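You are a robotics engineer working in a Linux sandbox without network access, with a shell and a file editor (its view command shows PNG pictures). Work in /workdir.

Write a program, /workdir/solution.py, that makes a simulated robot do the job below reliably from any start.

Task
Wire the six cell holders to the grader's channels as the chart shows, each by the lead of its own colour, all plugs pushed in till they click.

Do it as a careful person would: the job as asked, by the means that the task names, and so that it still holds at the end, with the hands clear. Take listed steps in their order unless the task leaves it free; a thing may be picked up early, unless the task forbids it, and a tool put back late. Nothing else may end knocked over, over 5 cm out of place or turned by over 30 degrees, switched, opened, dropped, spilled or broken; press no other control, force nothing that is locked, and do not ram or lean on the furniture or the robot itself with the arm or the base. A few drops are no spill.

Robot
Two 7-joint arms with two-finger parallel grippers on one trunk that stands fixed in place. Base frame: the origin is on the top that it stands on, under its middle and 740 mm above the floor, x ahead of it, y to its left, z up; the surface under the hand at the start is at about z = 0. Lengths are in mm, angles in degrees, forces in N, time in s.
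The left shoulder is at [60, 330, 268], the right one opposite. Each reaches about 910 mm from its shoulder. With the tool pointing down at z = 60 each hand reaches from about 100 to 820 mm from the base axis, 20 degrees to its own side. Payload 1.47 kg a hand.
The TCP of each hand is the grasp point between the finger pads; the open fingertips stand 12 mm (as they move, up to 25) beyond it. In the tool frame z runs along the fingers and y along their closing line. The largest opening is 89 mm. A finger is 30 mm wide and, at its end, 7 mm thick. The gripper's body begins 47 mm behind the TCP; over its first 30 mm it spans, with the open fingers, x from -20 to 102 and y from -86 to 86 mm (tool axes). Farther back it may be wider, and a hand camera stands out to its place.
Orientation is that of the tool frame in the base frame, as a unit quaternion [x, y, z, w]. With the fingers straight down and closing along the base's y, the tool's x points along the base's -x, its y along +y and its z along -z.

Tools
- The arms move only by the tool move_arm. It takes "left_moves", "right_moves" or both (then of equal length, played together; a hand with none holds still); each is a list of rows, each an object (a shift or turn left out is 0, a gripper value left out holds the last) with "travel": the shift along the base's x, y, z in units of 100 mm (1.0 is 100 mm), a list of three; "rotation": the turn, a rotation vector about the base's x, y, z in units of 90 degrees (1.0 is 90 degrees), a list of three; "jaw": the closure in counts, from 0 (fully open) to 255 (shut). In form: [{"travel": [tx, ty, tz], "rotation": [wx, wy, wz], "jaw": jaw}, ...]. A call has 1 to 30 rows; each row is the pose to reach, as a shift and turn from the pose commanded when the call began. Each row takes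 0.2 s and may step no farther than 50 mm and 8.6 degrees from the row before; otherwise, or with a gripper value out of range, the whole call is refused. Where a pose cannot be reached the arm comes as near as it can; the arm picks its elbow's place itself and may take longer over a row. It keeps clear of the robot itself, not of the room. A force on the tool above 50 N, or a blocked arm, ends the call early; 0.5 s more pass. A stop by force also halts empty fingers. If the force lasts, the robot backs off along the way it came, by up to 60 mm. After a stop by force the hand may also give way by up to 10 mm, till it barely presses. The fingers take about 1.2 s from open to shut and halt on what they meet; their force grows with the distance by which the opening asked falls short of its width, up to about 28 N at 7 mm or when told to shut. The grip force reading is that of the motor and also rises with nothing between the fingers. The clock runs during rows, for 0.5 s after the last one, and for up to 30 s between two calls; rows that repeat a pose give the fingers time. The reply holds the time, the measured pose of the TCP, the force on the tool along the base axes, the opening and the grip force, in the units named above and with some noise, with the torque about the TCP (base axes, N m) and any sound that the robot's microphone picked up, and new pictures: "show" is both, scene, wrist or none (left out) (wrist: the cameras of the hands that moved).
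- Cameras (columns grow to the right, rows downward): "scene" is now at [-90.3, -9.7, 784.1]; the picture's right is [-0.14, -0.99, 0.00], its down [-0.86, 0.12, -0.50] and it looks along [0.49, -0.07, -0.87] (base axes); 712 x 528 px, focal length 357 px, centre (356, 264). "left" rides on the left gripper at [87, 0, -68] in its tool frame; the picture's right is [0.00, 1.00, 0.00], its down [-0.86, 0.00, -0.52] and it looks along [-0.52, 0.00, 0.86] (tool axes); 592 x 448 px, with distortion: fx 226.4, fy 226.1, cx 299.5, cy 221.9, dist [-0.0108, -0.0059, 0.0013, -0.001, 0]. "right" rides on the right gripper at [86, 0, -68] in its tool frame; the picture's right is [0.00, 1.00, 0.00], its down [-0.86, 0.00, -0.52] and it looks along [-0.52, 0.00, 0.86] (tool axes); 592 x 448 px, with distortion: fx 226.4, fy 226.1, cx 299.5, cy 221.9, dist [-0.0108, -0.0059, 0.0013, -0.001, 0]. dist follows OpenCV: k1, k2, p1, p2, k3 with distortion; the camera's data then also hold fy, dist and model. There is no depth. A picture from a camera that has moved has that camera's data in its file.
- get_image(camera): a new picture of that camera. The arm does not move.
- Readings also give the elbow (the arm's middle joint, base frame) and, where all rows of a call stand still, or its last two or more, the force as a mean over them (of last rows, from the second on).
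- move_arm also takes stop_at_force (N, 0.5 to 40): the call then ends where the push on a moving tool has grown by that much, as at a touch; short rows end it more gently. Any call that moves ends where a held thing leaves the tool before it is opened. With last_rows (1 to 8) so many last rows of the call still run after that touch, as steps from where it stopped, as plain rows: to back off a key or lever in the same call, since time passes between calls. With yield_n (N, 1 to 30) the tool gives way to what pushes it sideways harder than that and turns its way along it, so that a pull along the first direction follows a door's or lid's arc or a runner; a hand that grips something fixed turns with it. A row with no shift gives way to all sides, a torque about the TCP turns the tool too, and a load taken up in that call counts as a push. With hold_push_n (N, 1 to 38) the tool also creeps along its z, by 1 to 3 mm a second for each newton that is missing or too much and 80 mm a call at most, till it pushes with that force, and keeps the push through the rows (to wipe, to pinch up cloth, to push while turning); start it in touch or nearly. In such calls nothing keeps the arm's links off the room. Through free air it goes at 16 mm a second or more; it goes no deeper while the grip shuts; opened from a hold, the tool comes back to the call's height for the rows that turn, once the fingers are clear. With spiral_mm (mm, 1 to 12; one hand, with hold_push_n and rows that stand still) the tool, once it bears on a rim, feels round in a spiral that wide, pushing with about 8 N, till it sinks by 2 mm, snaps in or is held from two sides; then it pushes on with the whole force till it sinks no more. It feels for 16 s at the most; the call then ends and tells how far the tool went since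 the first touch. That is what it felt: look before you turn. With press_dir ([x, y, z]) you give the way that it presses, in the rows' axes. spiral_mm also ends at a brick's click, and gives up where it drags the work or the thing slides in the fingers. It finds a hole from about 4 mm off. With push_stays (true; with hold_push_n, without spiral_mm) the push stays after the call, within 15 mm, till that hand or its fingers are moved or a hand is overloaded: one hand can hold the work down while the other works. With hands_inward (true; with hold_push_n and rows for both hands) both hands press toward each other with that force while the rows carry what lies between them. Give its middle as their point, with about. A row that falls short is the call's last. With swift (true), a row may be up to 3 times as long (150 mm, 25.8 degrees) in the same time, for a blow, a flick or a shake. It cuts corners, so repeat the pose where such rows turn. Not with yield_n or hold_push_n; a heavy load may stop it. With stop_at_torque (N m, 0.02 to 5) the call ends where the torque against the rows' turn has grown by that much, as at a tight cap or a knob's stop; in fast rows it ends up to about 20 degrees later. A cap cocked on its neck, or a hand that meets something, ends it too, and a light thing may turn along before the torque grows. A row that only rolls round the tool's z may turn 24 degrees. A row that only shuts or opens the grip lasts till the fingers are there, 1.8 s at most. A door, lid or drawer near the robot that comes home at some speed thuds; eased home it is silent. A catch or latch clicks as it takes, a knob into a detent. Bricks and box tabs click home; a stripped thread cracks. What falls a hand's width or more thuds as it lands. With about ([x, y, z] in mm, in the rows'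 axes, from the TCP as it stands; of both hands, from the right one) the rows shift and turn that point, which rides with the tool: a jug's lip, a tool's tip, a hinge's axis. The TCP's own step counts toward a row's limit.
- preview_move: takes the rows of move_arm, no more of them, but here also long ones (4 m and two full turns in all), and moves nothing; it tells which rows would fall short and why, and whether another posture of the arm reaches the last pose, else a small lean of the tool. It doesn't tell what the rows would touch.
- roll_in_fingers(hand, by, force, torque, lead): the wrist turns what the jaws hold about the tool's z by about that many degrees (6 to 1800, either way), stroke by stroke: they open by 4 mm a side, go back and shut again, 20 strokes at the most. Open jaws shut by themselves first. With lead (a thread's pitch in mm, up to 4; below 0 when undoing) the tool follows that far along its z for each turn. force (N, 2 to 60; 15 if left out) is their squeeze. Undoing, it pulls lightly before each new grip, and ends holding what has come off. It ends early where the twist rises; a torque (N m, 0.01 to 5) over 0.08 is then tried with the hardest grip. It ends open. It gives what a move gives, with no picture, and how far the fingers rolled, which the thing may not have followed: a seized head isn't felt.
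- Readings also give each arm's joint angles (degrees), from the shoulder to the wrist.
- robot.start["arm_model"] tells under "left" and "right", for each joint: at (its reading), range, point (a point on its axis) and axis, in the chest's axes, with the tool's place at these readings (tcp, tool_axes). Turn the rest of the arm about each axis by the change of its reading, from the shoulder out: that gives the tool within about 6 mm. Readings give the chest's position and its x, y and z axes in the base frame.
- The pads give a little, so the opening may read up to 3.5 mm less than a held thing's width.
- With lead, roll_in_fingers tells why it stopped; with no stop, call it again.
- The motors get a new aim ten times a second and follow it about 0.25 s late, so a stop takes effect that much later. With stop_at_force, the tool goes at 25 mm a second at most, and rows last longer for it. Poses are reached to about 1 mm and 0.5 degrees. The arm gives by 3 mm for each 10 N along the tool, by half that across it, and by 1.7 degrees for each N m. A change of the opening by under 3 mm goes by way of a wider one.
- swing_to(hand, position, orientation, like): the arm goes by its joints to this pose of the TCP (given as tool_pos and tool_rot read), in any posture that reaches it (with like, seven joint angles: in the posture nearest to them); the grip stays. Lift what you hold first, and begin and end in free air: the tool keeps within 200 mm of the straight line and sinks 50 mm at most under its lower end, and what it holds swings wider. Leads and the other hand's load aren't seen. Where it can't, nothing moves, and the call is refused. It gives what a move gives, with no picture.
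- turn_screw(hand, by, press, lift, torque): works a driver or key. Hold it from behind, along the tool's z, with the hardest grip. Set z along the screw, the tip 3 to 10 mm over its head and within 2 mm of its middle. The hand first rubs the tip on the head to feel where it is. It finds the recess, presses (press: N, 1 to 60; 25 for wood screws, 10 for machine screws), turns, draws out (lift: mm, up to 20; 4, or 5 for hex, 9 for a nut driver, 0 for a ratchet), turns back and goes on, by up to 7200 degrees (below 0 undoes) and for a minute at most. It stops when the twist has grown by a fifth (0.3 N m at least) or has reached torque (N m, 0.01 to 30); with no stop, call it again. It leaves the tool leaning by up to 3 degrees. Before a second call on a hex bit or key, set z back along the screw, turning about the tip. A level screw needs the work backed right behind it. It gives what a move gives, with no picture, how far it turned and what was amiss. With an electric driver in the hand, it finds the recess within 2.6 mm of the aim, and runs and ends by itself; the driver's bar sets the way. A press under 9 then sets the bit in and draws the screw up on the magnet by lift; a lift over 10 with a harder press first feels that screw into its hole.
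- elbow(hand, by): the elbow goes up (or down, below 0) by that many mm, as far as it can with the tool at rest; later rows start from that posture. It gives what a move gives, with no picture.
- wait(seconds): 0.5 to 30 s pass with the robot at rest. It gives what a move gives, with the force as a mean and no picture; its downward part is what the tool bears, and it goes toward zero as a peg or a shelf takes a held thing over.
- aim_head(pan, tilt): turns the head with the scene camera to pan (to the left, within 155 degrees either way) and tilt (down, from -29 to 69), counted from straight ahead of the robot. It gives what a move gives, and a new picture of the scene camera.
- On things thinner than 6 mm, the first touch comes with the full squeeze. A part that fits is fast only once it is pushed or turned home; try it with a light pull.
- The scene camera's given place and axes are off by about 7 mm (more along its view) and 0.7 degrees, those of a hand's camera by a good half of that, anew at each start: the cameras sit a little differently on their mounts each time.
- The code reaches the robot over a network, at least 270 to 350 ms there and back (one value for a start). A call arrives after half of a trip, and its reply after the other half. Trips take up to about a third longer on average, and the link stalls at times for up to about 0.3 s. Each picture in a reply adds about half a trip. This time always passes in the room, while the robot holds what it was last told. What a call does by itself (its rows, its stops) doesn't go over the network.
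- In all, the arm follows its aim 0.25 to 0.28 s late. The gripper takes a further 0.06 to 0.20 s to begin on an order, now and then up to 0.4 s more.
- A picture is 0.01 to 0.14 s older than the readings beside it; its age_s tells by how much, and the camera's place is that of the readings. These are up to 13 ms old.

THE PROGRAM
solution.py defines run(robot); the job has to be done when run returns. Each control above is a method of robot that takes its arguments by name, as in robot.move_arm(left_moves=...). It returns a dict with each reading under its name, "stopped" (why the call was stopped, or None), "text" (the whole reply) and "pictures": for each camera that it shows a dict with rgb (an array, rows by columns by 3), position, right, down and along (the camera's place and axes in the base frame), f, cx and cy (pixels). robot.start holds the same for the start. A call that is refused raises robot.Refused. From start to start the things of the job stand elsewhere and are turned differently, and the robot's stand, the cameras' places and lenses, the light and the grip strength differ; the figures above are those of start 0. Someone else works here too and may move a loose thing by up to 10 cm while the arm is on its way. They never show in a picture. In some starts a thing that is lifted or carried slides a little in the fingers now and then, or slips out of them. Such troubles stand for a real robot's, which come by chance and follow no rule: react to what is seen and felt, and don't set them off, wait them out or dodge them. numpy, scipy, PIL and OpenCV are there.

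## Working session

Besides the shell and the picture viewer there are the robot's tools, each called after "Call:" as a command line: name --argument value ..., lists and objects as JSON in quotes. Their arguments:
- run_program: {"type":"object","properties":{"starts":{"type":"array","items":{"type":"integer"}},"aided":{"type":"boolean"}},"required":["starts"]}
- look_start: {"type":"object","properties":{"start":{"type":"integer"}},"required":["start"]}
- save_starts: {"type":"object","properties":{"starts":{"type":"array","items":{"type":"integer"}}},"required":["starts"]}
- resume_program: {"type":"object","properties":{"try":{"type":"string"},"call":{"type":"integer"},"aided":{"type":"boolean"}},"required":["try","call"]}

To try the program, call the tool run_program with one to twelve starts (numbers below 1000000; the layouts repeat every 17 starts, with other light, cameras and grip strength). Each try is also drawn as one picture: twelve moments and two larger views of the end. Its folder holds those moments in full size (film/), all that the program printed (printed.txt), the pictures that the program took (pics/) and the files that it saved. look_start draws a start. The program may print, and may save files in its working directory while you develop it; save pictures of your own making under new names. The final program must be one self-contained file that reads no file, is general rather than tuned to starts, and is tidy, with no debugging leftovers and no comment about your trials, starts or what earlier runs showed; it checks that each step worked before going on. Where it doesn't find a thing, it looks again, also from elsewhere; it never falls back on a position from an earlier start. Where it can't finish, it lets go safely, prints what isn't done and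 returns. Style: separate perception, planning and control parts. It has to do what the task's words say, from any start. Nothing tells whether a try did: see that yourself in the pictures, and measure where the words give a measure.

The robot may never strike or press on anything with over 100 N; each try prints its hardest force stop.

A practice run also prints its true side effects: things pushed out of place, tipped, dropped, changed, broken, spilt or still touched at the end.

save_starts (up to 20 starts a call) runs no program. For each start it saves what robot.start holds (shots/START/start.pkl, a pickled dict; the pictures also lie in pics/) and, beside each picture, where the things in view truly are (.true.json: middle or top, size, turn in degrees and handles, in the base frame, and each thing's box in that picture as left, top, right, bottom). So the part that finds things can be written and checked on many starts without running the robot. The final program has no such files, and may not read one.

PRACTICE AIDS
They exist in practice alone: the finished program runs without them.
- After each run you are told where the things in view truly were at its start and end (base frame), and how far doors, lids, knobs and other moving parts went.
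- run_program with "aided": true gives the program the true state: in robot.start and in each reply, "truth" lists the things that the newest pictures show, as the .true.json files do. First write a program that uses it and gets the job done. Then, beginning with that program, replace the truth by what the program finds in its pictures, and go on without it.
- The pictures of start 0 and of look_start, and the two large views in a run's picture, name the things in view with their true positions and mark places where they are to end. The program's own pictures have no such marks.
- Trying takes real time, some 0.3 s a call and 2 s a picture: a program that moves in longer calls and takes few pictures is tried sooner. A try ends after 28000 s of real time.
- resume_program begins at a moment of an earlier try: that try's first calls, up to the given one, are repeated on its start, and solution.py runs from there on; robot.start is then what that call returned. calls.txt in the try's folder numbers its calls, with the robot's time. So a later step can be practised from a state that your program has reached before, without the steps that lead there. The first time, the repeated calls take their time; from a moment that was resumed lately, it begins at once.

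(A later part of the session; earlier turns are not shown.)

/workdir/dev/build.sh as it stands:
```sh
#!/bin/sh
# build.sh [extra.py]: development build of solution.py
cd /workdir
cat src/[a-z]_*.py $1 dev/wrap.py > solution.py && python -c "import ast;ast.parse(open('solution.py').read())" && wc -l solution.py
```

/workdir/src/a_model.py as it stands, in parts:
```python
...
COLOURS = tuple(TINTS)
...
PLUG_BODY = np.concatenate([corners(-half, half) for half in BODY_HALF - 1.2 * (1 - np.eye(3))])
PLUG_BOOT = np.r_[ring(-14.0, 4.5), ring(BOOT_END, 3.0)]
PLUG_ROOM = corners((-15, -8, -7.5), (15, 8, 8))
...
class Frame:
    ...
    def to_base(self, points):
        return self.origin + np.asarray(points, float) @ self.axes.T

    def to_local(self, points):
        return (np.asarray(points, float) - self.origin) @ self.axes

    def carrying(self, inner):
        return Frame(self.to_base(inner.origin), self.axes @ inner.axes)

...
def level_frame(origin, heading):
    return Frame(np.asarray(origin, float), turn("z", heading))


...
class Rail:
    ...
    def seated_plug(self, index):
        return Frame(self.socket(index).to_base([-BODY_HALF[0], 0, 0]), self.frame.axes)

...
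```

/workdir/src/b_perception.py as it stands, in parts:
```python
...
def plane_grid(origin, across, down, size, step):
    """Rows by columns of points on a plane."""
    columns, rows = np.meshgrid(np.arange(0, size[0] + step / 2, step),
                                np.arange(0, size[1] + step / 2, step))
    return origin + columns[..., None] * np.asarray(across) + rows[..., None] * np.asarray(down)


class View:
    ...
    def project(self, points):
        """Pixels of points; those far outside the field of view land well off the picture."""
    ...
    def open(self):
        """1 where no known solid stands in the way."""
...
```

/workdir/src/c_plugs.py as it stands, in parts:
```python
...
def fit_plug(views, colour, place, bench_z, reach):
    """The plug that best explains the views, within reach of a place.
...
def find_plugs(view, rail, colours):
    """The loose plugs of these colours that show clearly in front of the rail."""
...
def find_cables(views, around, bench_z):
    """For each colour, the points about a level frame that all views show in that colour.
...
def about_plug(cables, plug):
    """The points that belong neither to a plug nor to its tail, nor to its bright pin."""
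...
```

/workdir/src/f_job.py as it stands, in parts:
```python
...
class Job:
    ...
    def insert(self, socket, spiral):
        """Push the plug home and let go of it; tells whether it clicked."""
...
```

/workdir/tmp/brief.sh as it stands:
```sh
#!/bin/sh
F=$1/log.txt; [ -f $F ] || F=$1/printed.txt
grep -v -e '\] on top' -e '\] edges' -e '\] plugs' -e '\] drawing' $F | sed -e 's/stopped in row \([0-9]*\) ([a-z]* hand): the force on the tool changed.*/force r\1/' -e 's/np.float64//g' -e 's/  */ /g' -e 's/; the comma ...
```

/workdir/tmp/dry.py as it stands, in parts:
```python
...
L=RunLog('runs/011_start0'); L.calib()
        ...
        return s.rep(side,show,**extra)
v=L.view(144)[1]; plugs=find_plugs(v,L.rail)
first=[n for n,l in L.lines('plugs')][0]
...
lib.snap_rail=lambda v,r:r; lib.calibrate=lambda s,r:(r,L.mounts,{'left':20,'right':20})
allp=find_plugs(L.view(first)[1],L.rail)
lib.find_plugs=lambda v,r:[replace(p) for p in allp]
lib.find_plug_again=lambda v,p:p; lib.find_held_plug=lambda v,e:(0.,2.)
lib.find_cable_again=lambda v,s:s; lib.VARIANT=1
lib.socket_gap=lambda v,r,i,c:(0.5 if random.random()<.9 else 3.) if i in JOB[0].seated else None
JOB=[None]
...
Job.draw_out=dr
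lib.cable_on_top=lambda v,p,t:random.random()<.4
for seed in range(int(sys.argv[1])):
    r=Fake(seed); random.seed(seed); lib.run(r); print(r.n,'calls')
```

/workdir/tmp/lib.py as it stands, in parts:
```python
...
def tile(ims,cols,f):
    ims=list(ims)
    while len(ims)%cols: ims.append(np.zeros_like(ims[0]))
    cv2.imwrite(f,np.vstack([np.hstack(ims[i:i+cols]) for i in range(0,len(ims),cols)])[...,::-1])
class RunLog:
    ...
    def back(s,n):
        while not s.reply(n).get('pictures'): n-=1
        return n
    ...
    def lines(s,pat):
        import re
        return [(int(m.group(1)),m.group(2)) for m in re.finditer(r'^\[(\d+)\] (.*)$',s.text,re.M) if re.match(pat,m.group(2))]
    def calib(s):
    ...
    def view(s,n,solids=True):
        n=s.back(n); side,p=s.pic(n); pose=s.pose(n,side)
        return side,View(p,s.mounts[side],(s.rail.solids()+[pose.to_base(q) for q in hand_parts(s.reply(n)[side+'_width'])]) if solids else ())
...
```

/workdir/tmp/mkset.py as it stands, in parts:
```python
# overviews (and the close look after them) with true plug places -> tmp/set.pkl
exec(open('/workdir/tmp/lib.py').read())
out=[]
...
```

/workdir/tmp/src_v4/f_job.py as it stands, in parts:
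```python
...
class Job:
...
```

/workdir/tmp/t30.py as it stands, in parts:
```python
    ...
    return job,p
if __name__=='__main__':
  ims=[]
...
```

```bash
cd /workdir && python - <<'E'
s=open('tmp/dry.py').read()
s=s.replace("plugs=find_plugs(v,L.rail)","plugs=[]").replace("allp=find_plugs(L.view(first)[1],L.rail)","allp=find_plugs(L.view(first)[1],L.rail,COLOURS)")
s=s.replace("lib.find_plugs=lambda v,r:[replace(p) for p in allp]","lib.find_plugs=lambda v,r,c:[replace(p) for p in allp if p.colour in c]")
s=s.replace("lib.find_plug_again=lambda v,p:p;","lib.fit_plug=lambda v,c,p,b,r:min((q for q in allp if q.colour==c),key=lambda q:np.linalg.norm(q.frame.origin-p));")
s=s.replace("lib.find_cable_again=lambda v,s:s; lib.VARIANT=1","""def fc(v,around,b):
    g=plane_grid([40,1.5,0],[0,-1,0],[-1,0,0],(3,80),1.5).reshape(-1,3)
    own=around.to_base(g)*[1,1,0]+[0,0,b+1.8]
    cr=around.carrying(level_frame([random.uniform(-20,60),0,0],random.uniform(0,180))).to_base(g)*[1,1,0]+[0,0,b+14]
    d={c:np.zeros((0,3)) for c in COLOURS}; d[JOB[0].cur]=own; d['red' if JOB[0].cur!='red' else 'blue']=cr
    return d
lib.find_cables=fc
ol=Job.look_closely
def lc(s,t): s.cur=t.target.colour; return ol(s,t)
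Job.look_closely=lc""")
s=s.replace("lib.cable_on_top=lambda v,p,t:random.random()<.4\n","")
open('tmp/dry.py','w').write(s)
E
time V=1 python tmp/dry.py 1 2>&1 | cut -c1-170 | grep -v -e ^plugs -e ^pull -e ^straight | head -120
```

```text
scene (array([445.4, -55.1,  36.8]), 0.007989539726924793, ['red', 'white', 'blue', 'yellow', 'green', 'purple']) ['white', 'red', 'yellow', 'blue', 'green', 'purple']
calibrated [445.4 -55.1  36.8] 0.007989539726924793 {'left': array([-2.2, -0.4,  3.9, -0.5, -0.1,  0.1]), 'right': array([ -0.8,  -2.5, -10.1,  -0.1,  -0.1,   0.4])} {'le
task Pick yellow [ 376.3 -139.8    7.3] 86.99999999999999 left [87. -0.  0.] 5 True cost 217.37276121051062
close look [ 376.3 -139.8    7.3] 86.99999999999999 dip -0.0 0.9181061387062073 0.0638854131102562
grasp [87. -0.  0.] opening 28.0 z 26.736381415191186 sweep 0.0 hindrance 0.0 direct True
gripped 13.0 [0. 0. 0.] [-6.5 -0.  19.5]
held 13.0 (0.0, 2.0) [-6.5 -0.  19.5]
pushed [-1. -0.  0.] ['a snap'] 13.0
task Pick yellow [ 376.3 -139.8    7.3] 86.99999999999999 right [-93.  -0.   0.] 9 True cost -664.8673160890893
close look [ 376.3 -139.8    7.3] 86.99999999999999 dip -0.0 0.9181061387062073 0.0638854131102562
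grasp [-93.  -0.   0.] opening 20.0 z 27.10001777882755 sweep 49.99999999999999 hindrance 1.3335324475271537 direct True
gripped 13.0 [0. 0. 0.] [ 6.5  0.  19.8]
held 13.0 (0.0, 2.0) [ 6.5  0.  19.8]
pushed [-1. -0.  0.] ['a ', 'a snap'] 13.0
task Pick red [358.  -56.1   7.3] -105.00000000000001 right [-105.   -0.    0.] 4 True cost 237.1107988046692
close look [358.  -56.1   7.3] -105.00000000000001 dip -0.0 0.9605422019958496 0.3637583553791046
grasp [-105.   -0.    0.] opening 28.0 z 26.736381415191186 sweep 0.0 hindrance 0.0 direct True
gripped 13.0 [0. 0. 0.] [-6.5 -0.  19.5]
held 13.0 (0.0, 2.0) [-6.5 -0.  19.5]
pushed [-1. -0.  0.] ['a ', 'a '] 13.0
held 13.0 (0.0, 2.0) [-6.5  0.  19.5]
pushed [-1. -0.  0.] ['a ', 'a ', 'a snap'] 13.0
task Pick red [358.  -56.1   7.3] -105.00000000000001 left [75. -0.  0.] 0 True cost -590.4023158361987
close look [358.  -56.1   7.3] -105.00000000000001 dip -0.0 0.9605422019958496 0.3637583553791046
grasp [75. -0.  0.] opening 28.0 z 26.736381415191186 sweep 0.0 hindrance 0.0 direct True
gripped 13.0 [0. 0. 0.] [ 6.5  0.  19.5]
held 13.0 (0.0, 2.0) [ 6.5  0.  19.5]
pushed [-1. -0.  0.] ['a ', 'a ', 'a ', 'a snap'] 13.0
task Pick purple [230.7 -73.8   7.3] 126.0 left [126.  -0.   0.] 8 True cost 322.51821928758824
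close look [230.7 -73.8   7.3] 126.0 dip -0.0 0.9563268423080444 0.5946422219276428
grasp [126.  -0.   0.] opening 28.0 z 26.736381415191182 sweep 0.0 hindrance 0.0 direct True
gripped 13.0 [0. 0. 0.] [-6.5 -0.  19.5]
held 13.0 (0.0, 2.0) [-6.5 -0.  19.5]
pushed [-1. -0.  0.] ['a ', 'a ', 'a ', 'a ', 'a snap'] 13.0
task Pick purple [230.7 -73.8   7.3] 126.0 right [-54.  -0.   0.] 11 True cost -484.3815167455574
close look [230.7 -73.8   7.3] 126.0 dip -0.0 0.9563268423080444 0.5946422219276428
grasp [-54.  -0.   0.] opening 28.0 z 26.736381415191182 sweep 0.0 hindrance 0.0 direct True
gripped 13.0 [0. 0. 0.] [ 6.5  0.  19.5]
held 13.0 (0.0, 2.0) [ 6.5  0.  19.5]
pushed [-1. -0.  0.] ['a ', 'a ', 'a ', 'a ', 'a ', 'a snap'] 13.0
task Pick blue [209.1  24.4   7.3] -111.00000000000001 right [-111.   -0.    0.] 6 True cost 428.7812093782991
close look [209.1  24.4   7.3] -111.00000000000001 dip -0.0 0.9732739329338074 0.4430093765258789
grasp [-111.   -0.    0.] opening 28.0 z 26.736381415191186 sweep 49.99999999999999 hindrance 0.06896659457692866 direct True
gripped 13.0 [0. 0. 0.] [-6.5 -0.  19.5]
held 13.0 (0.0, 2.0) [-6.5 -0.  19.5]
pushed [-1. -0.  0.] ['a ', 'a ', 'a ', 'a ', 'a ', 'a '] 13.0
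SETBACK the lead is caught
task Pick blue [172.4  39.    7.3] -114.00000000000001 right [-114.   -0.    0.] 6 True cost 429.5616456080049
close look [172.4  39.    7.3] -114.00000000000001 dip -0.0 0.9699695706367493 0.5153104066848755
grasp [-114.   -0.    0.] opening 20.0 z 27.10001777882755 sweep 0.0 hindrance 0.04855229498991835 direct True
gripped 13.0 [0. 0. 0.] [-6.5  0.  19.8]
held 13.0 (0.0, 2.0) [-6.5  0.  19.8]
pushed [-1. -0.  0.] ['a ', 'a ', 'a ', 'a ', 'a ', 'a ', 'a snap'] 13.0
task Pick blue [172.4  39.    7.3] -114.00000000000001 right [-114.   -0.    0.] 2 True cost -448.3584842460929
close look [172.4  39.    7.3] -114.00000000000001 dip -0.0 0.9699695706367493 0.5153104066848755
grasp [-114.   -0.    0.] opening 28.0 z 26.736381415191186 sweep 0.0 hindrance 0.0 direct True
gripped 13.0 [0. 0. 0.] [-6.5  0.  19.5]
held 13.0 (0.0, 2.0) [-6.5  0.  19.5]
pushed [-1. -0.  0.] ['a ', 'a ', 'a ', 'a ', 'a ', 'a ', 'a ', 'a pop', 'a snap'] 13.0
pressed 2 3.0 13.0 [11.  0.  0.] ['a ', 'a ', 'a ', 'a ', 'a ', 'a ', 'a ', 'a ', 'a ', 'a snap']
task Pick white [ 303.2 -219.9    7.3] 78.0 left [78. -0.  0.] 3 True cost 540.0359502343083
close look [ 303.2 -219.9    7.3] 78.0 dip -0.0 0.9378464818000793 0.19052177667617798
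grasp [78. -0.  0.] opening 20.0 z 27.10001777882755 sweep 0.0 hindrance 1.4895854626260991 direct True
gripped 13.0 [0. 0. 0.] [-6.5  0.  19.8]
held 13.0 (0.0, 2.0) [-6.5  0.  19.8]
pushed [-1. -0.  0.] ['a ', 'a ', 'a ', 'a ', 'a ', 'a ', 'a ', 'a ', 'a ', 'a '] 13.0
held 13.0 (0.0, 2.0) [-6.5  0.  19.8]
SETBACK the lead is caught
task Pick white [ 342.4 -227.1    7.3] 78.0 right [-102.   -0.    0.] 3 True cost 542.0139036345694
close look [ 342.4 -227.1    7.3] 78.0 dip -0.0 0.9481859803199768 0.11912591010332108
grasp [-102.   -0.    0.] opening 28.0 z 26.736381415191186 sweep 0.0 hindrance 0.0 direct True
gripped 13.0 [0. 0. 0.] [ 6.5 -0.  19.5]
held 13.0 (0.0, 2.0) [ 6.5 -0.  19.5]
SETBACK the lead is caught
task Pick green [272.9  28.2   7.3] -66.0 right [-66.  -0.   0.] 7 True cost 548.1230010821499
close look [272.9  28.2   7.3] -66.0 dip -0.0 0.9543834328651428 0.6072538495063782
grasp [-66.  -0.   0.] opening 20.0 z 27.10001777882755 sweep 60.0 hindrance 8.933996882681484 direct True
SETBACK cables lie about the plug
task Pick green [311.3  39.4   7.3] -75.00000000000003 right [-75.  -0.   0.] 7 True cost 550.7737949683346
close look [311.3  39.4   7.3] -75.00000000000003 dip -0.0 0.9413754940032959 0.5854916572570801
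grasp [-75.  -0.   0.] opening 28.0 z 26.736381415191193 sweep 60.000000000000014 hindrance 0.0 direct True
gripped 13.0 [0. 0. 0.] [-6.5  0.  19.5]
held 13.0 (0.0, 2.0) [-6.5  0.  19.5]
pushed [-1. -0.  0.] ['a ', 'a ', 'a ', 'a ', 'a ', 'a ', 'a ', 'a ', 'a ', 'a ', 'a snap'] 13.0
task Pick green [311.3  39.4   7.3] -75.00000000000003 right [-255.   -0.    0.] 10 True cost -242.21582592239022
close look [311.3  39.4   7.3] -75.00000000000003 dip -0.0 0.9413754940032959 0.5854916572570801
grasp [-255.   -0.    0.] opening 28.0 z 26.736381415191193 sweep 0.0 hindrance 25.5 direct True
SETBACK cables lie about the plug
task Draw green [296.5 113.3   2.6] -35.48732532427354 right [-35.5  -0.    0. ] 84.0 None cost -68.28947495301969
cable (array([297.3, 112.7,   2.6]), -35.48732532427354, np.float64(83.00000000000001), np.float64(0.0))
cable gripped 3.0 [0. 0. 0.] [1.0, -0.4, -0.8] goal [202.6 -22.3  25.4] [255.4 -75.1   7.3]
drew
task Draw green [275.1 124.    2.6] -21.500000000000803 left [-21.5  -0.    0. ] 108.0 None cost -187.2094749530197
cable (array([276. , 123.6,   2.6]), -21.500000000000806, np.float64(106.99999999999996), np.float64(0.0))
cable gripped 3.0 [0. 0. 0.] [-0.2, -0.6, -0.6] goal [167.3 -27.   25.4] [235.4 -95.1   7.3]
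drew
task Pick green [272.9  28.2   7.3] -66.0 right [-246.   -0.    0.] 10 True cost -144.8666198085749
close look [272.9  28.2   7.3] -66.0 dip -0.0 0.9543834328651428 0.6072538495063782
grasp [-246.   -0.    0.] opening 28.0 z 26.736381415191186 sweep 5.0 hindrance 0.0 direct True
gripped 13.0 [0. 0. 0.] [ 6.5 -0.  19.5]
held 13.0 (0.0, 2.0) [ 6.5 -0.  19.5]
pushed [-1. -0.  0.] ['a ', 'a ', 'a ', 'a ', 'a ', 'a ', 'a ', 'a ', 'a ', 'a ', 'a ', 'a snap'] 13.0
task Pick white [ 303.2 -219.9    7.3] 78.0 left [78. -0.  0.] 3 True cost 840.0359502343083
close look [ 303.2 -219.9    7.3] 78.0 dip -0.0 0.9378464818000793 0.19052177667617798
grasp [78. -0.  0.] opening 28.0 z 26.736381415191186 sweep 0.0 hindrance 0.0 direct True
gripped 13.0 [0. 0. 0.] [-6.5  0.  19.5]
held 13.0 (0.0, 2.0) [-6.5  0.  19.5]
SETBACK the lead is caught
task Pick white [ 342.4 -227.1    7.3] 78.0 right [-102.   -0.    0.] 3 True cost 842.0139036345694
close look [ 342.4 -227.1    7.3] 78.0 dip -0.0 0.9481859803199768 0.11912591010332108
grasp [-102.   -0.    0.] opening 20.0 z 27.10001777882755 sweep 59.99999999999999 hindrance 1.5 direct True
gripped 13.0 [0. 0. 0.] [ 6.5 -0.  19.8]
held 13.0 (0.0, 2.0) [ 6.5 -0.  19.8]
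pushed [-1. -0.  0.] ['a ', 'a ', 'a ', 'a ', 'a ', 'a ', 'a ', 'a ', 'a ', 'a ', 'a ', 'a '] 13.0
held 13.0 (0.0, 2.0) [ 6.5  0.  19.8]
pushed [-1. -0.  0.] ['a ', 'a ', 'a ', 'a ', 'a ', 'a ', 'a ', 'a ', 'a ', 'a ', 'a ', 'a ', 'a snap'] 13.0
task Pick white [ 342.4 -227.1    7.3] 78.0 left [78. -0.  0.] 1 True cost 39.930932334766396
close look [ 342.4 -227.1    7.3] 78.0 dip -0.0 0.9481859803199768 0.11912591010332108
grasp [78. -0.  0.] opening 28.0 z 26.736381415191186 sweep 24.999999999999996 hindrance 0.0 direct True
gripped 13.0 [0. 0. 0.] [-6.5  0.  19.5]
real	0m16.162s
user	0m15.517s
sys	0m0.782s
```

```bash
cd /workdir && tail -qn1 runs/016_start*/printed.txt; ls -ld --time-style=full-iso runs/016_start*/log.pkl | cut -c30-100; echo "DEV_ROUNDS = 4" > dev/x.py; dev/build.sh dev/x.py
```

```text
real 2007 cpu 58 calls 290 clock 987.3
real 2041 cpu 59 calls 286 clock 1021.4
real 1606 cpu 71 calls 251 clock 839.2
real 2312 cpu 48 calls 325 clock 1162.5
real 1719 cpu 56 calls 271 clock 946.6
real 2114 cpu 55 calls 321 clock 1083.8
real 2141 cpu 67 calls 274 clock 983.2
real 2057 cpu 52 calls 293 clock 1075.5
real 1668 cpu 67 calls 243 clock 842.2
real 2321 cpu 45 calls 303 clock 1088.1
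real 2820 cpu 54 calls 380 clock 1442.3
real 2300 cpu 53 calls 330 clock 1140.3
650 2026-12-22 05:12:53.534003840 +0000 runs/016_start0/log.pkl
441 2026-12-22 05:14:27.926007821 +0000 runs/016_start1/log.pkl
150 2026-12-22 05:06:12.081986907 +0000 runs/016_start10/log.pkl
295 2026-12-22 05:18:25.206017829 +0000 runs/016_start11/log.pkl
999 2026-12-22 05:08:32.957992849 +0000 runs/016_start2/log.pkl
213 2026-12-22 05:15:40.110010866 +0000 runs/016_start3/log.pkl
958 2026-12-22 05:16:09.774012117 +0000 runs/016_start4/log.pkl
567 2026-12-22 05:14:42.338008429 +0000 runs/016_start5/log.pkl
031 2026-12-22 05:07:40.669990644 +0000 runs/016_start6/log.pkl
350 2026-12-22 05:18:36.082018288 +0000 runs/016_start7/log.pkl
913 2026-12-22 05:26:25.870038103 +0000 runs/016_start8/log.pkl
618 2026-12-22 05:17:46.018016176 +0000 runs/016_start9/log.pkl
1819 solution.py
```

Call:
run_program --starts '[0,3]' --aided true

```text
start 0: the program ran to its end; ended at 220 s after 71 calls; force stops 0; side effects: none; picture: runs/019_start0/film.png
truly, at the start (base frame, mm): red lead middle [374.0, 93.0, 3.0]; red plug middle [319.0, -47.0, 7.0], turned 90.0 degrees; red plug middle [358.0, -56.0, 7.0], turned 74.0 degrees; white lead middle [295.0, -369.0, 3.0]; white plug middle [303.0, -219.0, 7.0], turned 101.0 degrees; white plug middle [342.0, -226.0, 7.0], turned 47.0 degrees; blue lead middle [249.0, 168.0, 3.0]; blue plug middle [171.0, 39.0, 7.0], turned 90.0 degrees; blue plug middle [208.0, 24.0, 7.0], turned 94.0 degrees; yellow lead middle [387.0, -288.0, 3.0]; yellow plug middle [376.0, -139.0, 7.0], turned 86.0 degrees; yellow plug middle [416.0, -141.0, 7.0], turned 41.0 degrees; green lead middle [235.0, 170.0, 4.0]; green plug middle [273.0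, 28.0, 7.0], turned -65.0 degrees; green plug middle [311.0, 40.0, 7.0], turned 54.0 degrees; purple lead middle [261.0, -199.0, 3.0]
truly, at the end (base frame, mm): red lead middle [374.0, 93.0, 3.0]; red plug middle [319.0, -47.0, 7.0], turned 90.0 degrees; red plug middle [358.0, -56.0, 7.0], turned 74.0 degrees; white lead middle [295.0, -369.0, 3.0]; white plug middle [303.0, -219.0, 7.0], turned 25.0 degrees; white plug middle [342.0, -226.0, 7.0], turned 32.0 degrees; blue lead middle [249.0, 168.0, 3.0]; blue plug middle [171.0, 39.0, 7.0], turned 90.0 degrees; blue plug middle [208.0, 24.0, 7.0], turned 94.0 degrees; yellow lead middle [338.0, -166.0, 12.0]; yellow plug middle [430.0, -34.0, 36.0], turned 153.0 degrees; yellow plug middle [414.0, -130.0, 8.0], turned -164.0 degrees; green lead middle [235.0, 170.0, 4.0]; green plug middle [273.0, 28.0, 7.0], turned -65.0 degrees; green plug middle [311.0, 40.0, 7.0], turned 54.0 degrees; purple lead middle [261.0, -199.0, 3.0]
Not done: the red plug of its holder, the white plug of its holder, the blue plug of its holder, the white plug of channel 1, the red plug of channel 2, the blue plug of channel 4, the green plug of channel 5, the purple plug of channel 6, the yellow plug of its holder, the green plug of its holder, the purple plug of its holder (too many attempts were needed).
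real 409 cpu 35 calls 71 clock 219.7

start 3: the program ran to its end; ended at 284 s after 95 calls; force stops 0; side effects: none; picture: runs/019_start3/film.png
truly, at the start (base frame, mm): red lead middle [404.0, 106.0, 3.0]; red plug middle [370.0, -25.0, 7.0], turned 40.0 degrees; red plug middle [404.0, -46.0, 7.0], turned 77.0 degrees; white lead middle [307.0, -230.0, 3.0]; white plug middle [282.0, -83.0, 7.0], turned 114.0 degrees; white plug middle [322.0, -81.0, 7.0], turned 60.0 degrees; blue lead middle [110.0, 77.0, 3.0]; blue plug middle [180.0, -55.0, 7.0], turned 127.0 degrees; blue plug middle [213.0, -32.0, 7.0], turned 94.0 degrees; yellow lead middle [393.0, -288.0, 3.0]; yellow plug middle [362.0, -141.0, 7.0], turned 94.0 degrees; yellow plug middle [402.0, -138.0, 7.0], turned 49.0 degrees; green lead middle [258.0, 158.0, 3.0]; green plug middle [271.0, 9.0, 7.0], turned 116.0 degrees; green plug middle [310.0, 18.0, 7.0], turned 73.0 degrees; purple lead middle [200.0, -283.0, 3.0]
truly, at the end (base frame, mm): red lead middle [370.0, 149.0, 40.0]; red plug middle [431.0, 10.0, 36.0], turned 91.0 degrees; red plug middle [431.0, 263.0, 36.0], turned 71.0 degrees; white lead middle [307.0, -230.0, 3.0]; white plug middle [282.0, -83.0, 7.0], turned 102.0 degrees; white plug middle [322.0, -81.0, 7.0], turned 76.0 degrees; blue lead middle [110.0, 77.0, 3.0]; blue plug middle [180.0, -55.0, 7.0], turned 127.0 degrees; blue plug middle [213.0, -32.0, 7.0], turned 94.0 degrees; yellow lead middle [295.0, -160.0, 20.0]; yellow plug middle [431.0, -34.0, 36.0], turned 73.0 degrees; yellow plug middle [430.0, -235.0, 37.0], turned 144.0 degrees; green lead middle [258.0, 158.0, 3.0]; green plug middle [271.0, 9.0, 7.0], turned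 116.0 degrees; green plug middle [310.0, 18.0, 7.0], turned 10.0 degrees; purple lead middle [199.0, -283.0, 3.0]
Not done: the white plug of its holder, the blue plug of its holder, the white plug of channel 1, the blue plug of channel 4, the green plug of channel 5, the purple plug of channel 6, the green plug of its holder, the purple plug of its holder (too many attempts were needed).
real 550 cpu 36 calls 95 clock 283.4
```

```bash
cd /workdir; W=190 tmp/brief.sh runs/019_start0; W=190 tmp/brief.sh runs/019_start3
```

```text
[3] scene (array([443., -44., 36.]), 0.0, ['red', 'white', 'blue', 'yellow', 'green', 'purple']) ['white', 'red', 'yellow', 'blue', 'green', 'purple']
[17] calibrated [445.5 -55. 36.9] -0.0 {'left': array([-2.1, 0. , 4. , -0.4, -0.2, 0. ]), 'right': array([ -0.6, -2.3, -10. , -0.1, -0.2, 0.4])} {'left': 40, 'right': 43} 0.3
[19] task Pick yellow [ 376.2 -139.5 7.4] 87.0 left [87. -0. 0.] 5 True cost 218.47
[23] close look [ 376.2 -138.8 7.4] 87.0 dip -0.0 0.98 0.59
[23] grasp [87. -0. 0.] opening 28.0 z 26.88 sweep 0.0 hindrance 0.0 direct True
[28] gripped 12.7 [ 1.3 -0.7 0.4] [-7.1 1.3 19.4]
[31] held 13.2 (-0.75, 1.0) [-7.1 0. 19.4]
[35] pushed [0. 0. 0.8] ['snap'] 13.2
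[38] task Pick yellow [ 416.3 -141.3 7.4] 78.0 right [-102. -0. 22.] 9 True cost -613.26
[42] close look [ 416.9 -140.1 7.4] 78.0 dip -0.0 0.01 0.04
[42] SETBACK the plug is no longer there
[43] task Pick yellow [356.7 -57. 7.4] -108.0 left [72. -0. 0.] 9 True cost -605.82
[47] close look [357.9 -55.4 7.4] -105.0 dip -0.0 0.15 0.67
[47] SETBACK the plug is no longer there
[48] straighten [ 21.5 2.6 33. 109.7 4.5 72.5 -127. ] [ 81.6 -30. -25. 130. -10. 80. -123.4]
[49] straightened [ 40. 2.3 14. 109.7 5.4 72.6 -127.8]
[49] task Draw yellow [ 394.4 -214.1 2.7] 60.5 right [-119.5 -0. 0. ] 76.0 None cost -506.64
[53] cable (array([ 396.2, -209.1, 5.2]), 63.14122774391765, 70.79090909090901, 0.0)
[58] STOPPED force r4
[59] cable gripped 2.5 [ 0.3 -0.8 0.1] [-1.0, -0.1, 1.0] goal [ 380.6 -180.1 25.5] [ 335.5 -135. 7.4]
[71] END [5] failed 2
[3] scene (array([439., -56., 36.]), 0.0, ['red', 'white', 'blue', 'yellow', 'green', 'purple']) ['white', 'red', 'yellow', 'blue', 'green', 'purple']
[17] calibrated [444.5 -55.7 35.5] -0.06 {'left': array([ 2.7, 1.5, 1. , 0.2, -0.2, 0.3]), 'right': array([-1.8, -3. , 5.7, -0. , 0.1, 0.1])} {'left': 39, 'right': 41} 0.33
[19] task Pick red [369.4 -26.6 6. ] -120.0 right [-120. -0. 0.] 4 True cost 152.67
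[22] close look [370.7 -25.8 6. ] -120.0 dip -0.0 0.87 0.44
[22] grasp [-120. -0. 0.] opening 28.0 z 25.5 sweep 0.0 hindrance 0.0 direct True
[27] gripped 12.7 [ 0.1 -0.6 0.2] [-6.1 -0.5 19.5]
[30] held 13.1 (-1.75, -1.0) [-6.1 -0. 19.5]
[35] pushed [ 0.8 0.5 -0.2] ['snap'] 12.7
[38] task Pick red [402.8 -47.1 6. ] -120.0 left [ 60. -0. -16.] 0 True cost -604.22
[42] close look [404. -46.2 6. ] -120.0 dip -0.0 0.52 0.36
[42] grasp [ 60. -0. -19.] opening 20.0 z 28.26 sweep 0.0 hindrance 0.0 direct True
[46] gripped 14.5 [0. 1.4 1.7] [ 7.6 -0.5 22.8]
[49] held 13.5 (-0.5, -1.0) [ 7.6 -0. 22.8]
[53] pushed [2.4 1. 3.1] ['snap'] 13.2
[57] task Pick yellow [ 360.4 -142.9 6. ] 93.0 left [93. -0. 0.] 5 True cost 245.13
[60] close look [ 361.7 -142. 6. ] 93.0 dip -0.0 0.98 0.55
[60] grasp [93. -0. 0.] opening 28.0 z 25.5 sweep 0.0 hindrance 0.0 direct True
[63] STOPPED force r4
[64] gripped 13.1 [ 1.2 -1.7 -0.4] [-8.1 1.1 19. ]
[67] held 13.1 (-0.75, -1.0) [-8.1 0. 19. ]
[72] pushed [0.2 0.6 0.4] ['snap'] 13.1
[75] task Pick yellow [ 401.9 -138.1 6. ] 72.0 right [-108. -0. 16.] 9 True cost -581.93
[79] close look [ 404.4 -137.2 6. ] 75.0 dip -0.0 0.98 0.66
[79] grasp [-105. -0. 16.] opening 20.0 z 27.8 sweep 0.0 hindrance 0.0 direct True
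[84] gripped 14.4 [-2.1 -0.4 0.5] [ 6.9 0.6 22.3]
[87] held 13.4 (-3.0, 2.0) [ 6.9 0. 22.3]
[92] pushed [ 0.8 0.2 -0. ] ['snap'] 13.4
[95] END [0, 4, 5, 9] failed 0
```

```bash
cd /workdir && grep plugs runs/019_start0/log.txt | cut -c1-400; cat > tmp/look.py <<'E'
# look.py RUN out [pattern-index...]: the three close views of each 'close look' with the refit and the cloud
exec(open('/workdir/tmp/lib.py').read())
import re
def close_views(L,n):
    ns=[]; k=n
    while len(ns)<3: k=L.back(k); ns.insert(0,k); k-=1
    vs=[L.view(k)[1] for k in ns]
    seated=[int(re.search(r'\] (\d+) True',[t for m,t in L.lines('task Pick') if m<k][-1]).group(1)) for k,t in L.lines('pushed') if k<n and 'snap' in t]
    for v in vs: v.solids=list(v.solids)+[L.rail.seated_plug(i).to_base(PLUG_ROOM) for i in seated]
    return vs
def task_before(L,n):
    t=[t for m,t in L.lines('task') if m<n][-1]; m=re.match(r'task (\w+) (\w+) \[(.*?)\] (\S+)',t)
    return m.group(1),m.group(2),np.array(m.group(3).split(),float),float(m.group(4))
RGB=dict(red=(255,0,0),yellow=(255,255,0),green=(0,200,0),blue=(0,80,255),purple=(200,0,255),white=(255,255,255))
def panel(L,n,S=260):
    kind,c,p,h=task_before(L,n); vs=close_views(L,n); b=L.rail.bench_z
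    if kind=='Pick': plug=fit_plug(vs,c,p,b,18); fr=level_frame(plug.frame.origin,plug.frame.heading)
    else: plug=None; fr=level_frame(p,h)
    cab=find_cables(vs,fr,b); ims=[]
    for v in vs:
        ctr=v.project(fr.origin); sc=S/130
        dim=(v.rgb*(0.55+0.45*v.open[...,None])).astype(np.uint8)
        im=cv2.resize(cv2.getRectSubPix(dim,(130,130),tuple(ctr)),(S,S),interpolation=cv2.INTER_CUBIC)
        for part in (PLUG_BODY,PLUG_BOOT) if plug else ():
            px=(v.project(plug.frame.to_base(part))-ctr+64.5+.5)*sc-.5
            cv2.polylines(im,[cv2.convexHull((px*16).astype(np.int32))],True,(0,255,255),1,cv2.LINE_AA,4)
        ims.append(im[::-1,::-1].copy())
    top=np.full((S,S,3),70,np.uint8); side=top.copy(); k=S/140
    keep=about_plug(cab,plug) if plug else None
    for name,pts in cab.items():
        for q in pts:
            x,y,z=fr.to_local(q); used=keep is None or (np.abs(keep-q).sum(1)<1e-6).any()
            col=tuple(int(a*(1 if used else .55)) for a in RGB[name])
            cv2.circle(top,(int(S/2-y*k),int(S*.55-x*k)),1,col,-1)
            if abs(y)<25: cv2.circle(side,(int(S*.45+x*k),int(S-30-(q[2]-b)*k*1.5)),1,col,-1)
    cv2.rectangle(top,(int(S/2-21*k),int(S*.55-8.5*k)),(int(S/2+21*k),int(S*.55+21.5*k)),(0,255,255),1); cv2.line(side,(0,S-30),(S,S-30),(0,0,0))
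    cv2.putText(side,'%s:%d %s %s'%(L.d[5:],n,kind,c),(2,14),0,0.45,(0,255,255),1)
    if plug: cv2.putText(side,'b %.2f %.2f dip %d z %.0f'%(plug.body,plug.boot,plug.frame.dip,plug.frame.origin[2]-b),(2,32),0,0.45,(0,255,255),1)
    nxt=[t for m,t in L.lines('grasp|gripped|SETBACK|cable |held|task') if m>=n]
    for i,t in enumerate(nxt[:4]):
        if t.startswith('task'): break
        cv2.putText(side,re.sub(r'grasp \[.*?\]|opening|direct| +(?= )|indrance','',t)[:36],(2,50+16*i),0,0.4,(255,255,255),1)
    return np.hstack(ims+[top,side])
if __name__=='__main__':
    rows=[]
    for a in sys.argv[2:]:
        d,_,ns=a.partition(':'); L=RunLog(d); L.calib()
        for n in map(int,ns.split(',')) if ns else [n for n,_ in L.lines('close look|cable [(N]')]: rows.append(panel(L,n))
    tile(rows,1,sys.argv[1])
E
time python tmp/look.py tmp/a.png runs/019_start0 runs/019_start3:22,42
```

```text
[19] plugs [('green', 273.0, 28.0, -66, 0.9), ('purple', 263.0, -50.0, 126, 1.0), ('purple', 231.0, -74.0, 126, 1.0), ('green', 312.0, 40.0, -72, 0.9), ('blue', 209.0, 24.0, -114, 0.9), ('blue', 172.0, 39.0, -114, 1.0), ('red', 319.0, -47.0, -105, 1.0), ('red', 358.0, -56.0, -105, 0.9), ('yellow', 376.0, -140.0, 87, 0.9), ('white', 303.0, -219.0, 81, 1.0), ('white', 342.0, -227.0, 78, 1.0), ('yell
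[38] plugs [('purple', 263.0, -50.0, 126, 1.0), ('green', 273.0, 28.0, -66, 1.0), ('blue', 209.0, 24.0, -111, 1.0), ('purple', 231.0, -74.0, 126, 1.0), ('blue', 172.0, 38.0, -114, 1.0), ('white', 303.0, -219.0, 78, 1.0), ('red', 319.0, -47.0, -105, 1.0), ('green', 311.0, 39.0, -75, 1.0), ('yellow', 416.0, -141.0, 78, 0.9), ('red', 358.0, -56.0, -105, 0.6), ('yellow', 356.0, -57.0, -111, 0.4), ('wh
[43] plugs [('purple', 263.0, -50.0, 126, 0.9), ('green', 273.0, 28.0, -66, 0.9), ('purple', 231.0, -74.0, 126, 1.0), ('blue', 172.0, 39.0, -114, 1.0), ('green', 311.0, 39.0, -75, 0.9), ('blue', 209.0, 24.0, -111, 1.0), ('white', 303.0, -220.0, 78, 0.9), ('red', 320.0, -47.0, -102, 0.9), ('yellow', 416.0, -142.0, 78, 0.9), ('yellow', 357.0, -57.0, -108, 0.4), ('red', 358.0, -56.0, -102, 0.5), ('wh
[49] plugs [('green', 274.0, 28.0, -66, 1.0), ('purple', 263.0, -50.0, 126, 1.0), ('blue', 172.0, 39.0, -114, 1.0), ('red', 320.0, -47.0, -102, 1.0), ('purple', 231.0, -74.0, 126, 1.0), ('green', 312.0, 39.0, -75, 0.9), ('blue', 209.0, 24.0, -111, 1.0), ('white', 303.0, -220.0, 78, 0.9), ('red', 358.0, -56.0, -105, 0.6), ('yellow', 417.0, -141.0, 78, 0.9), ('yellow', 357.0, -57.0, -108, 0.4), ('wh
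real	0m25.340s
user	0m28.771s
sys	0m0.247s
```

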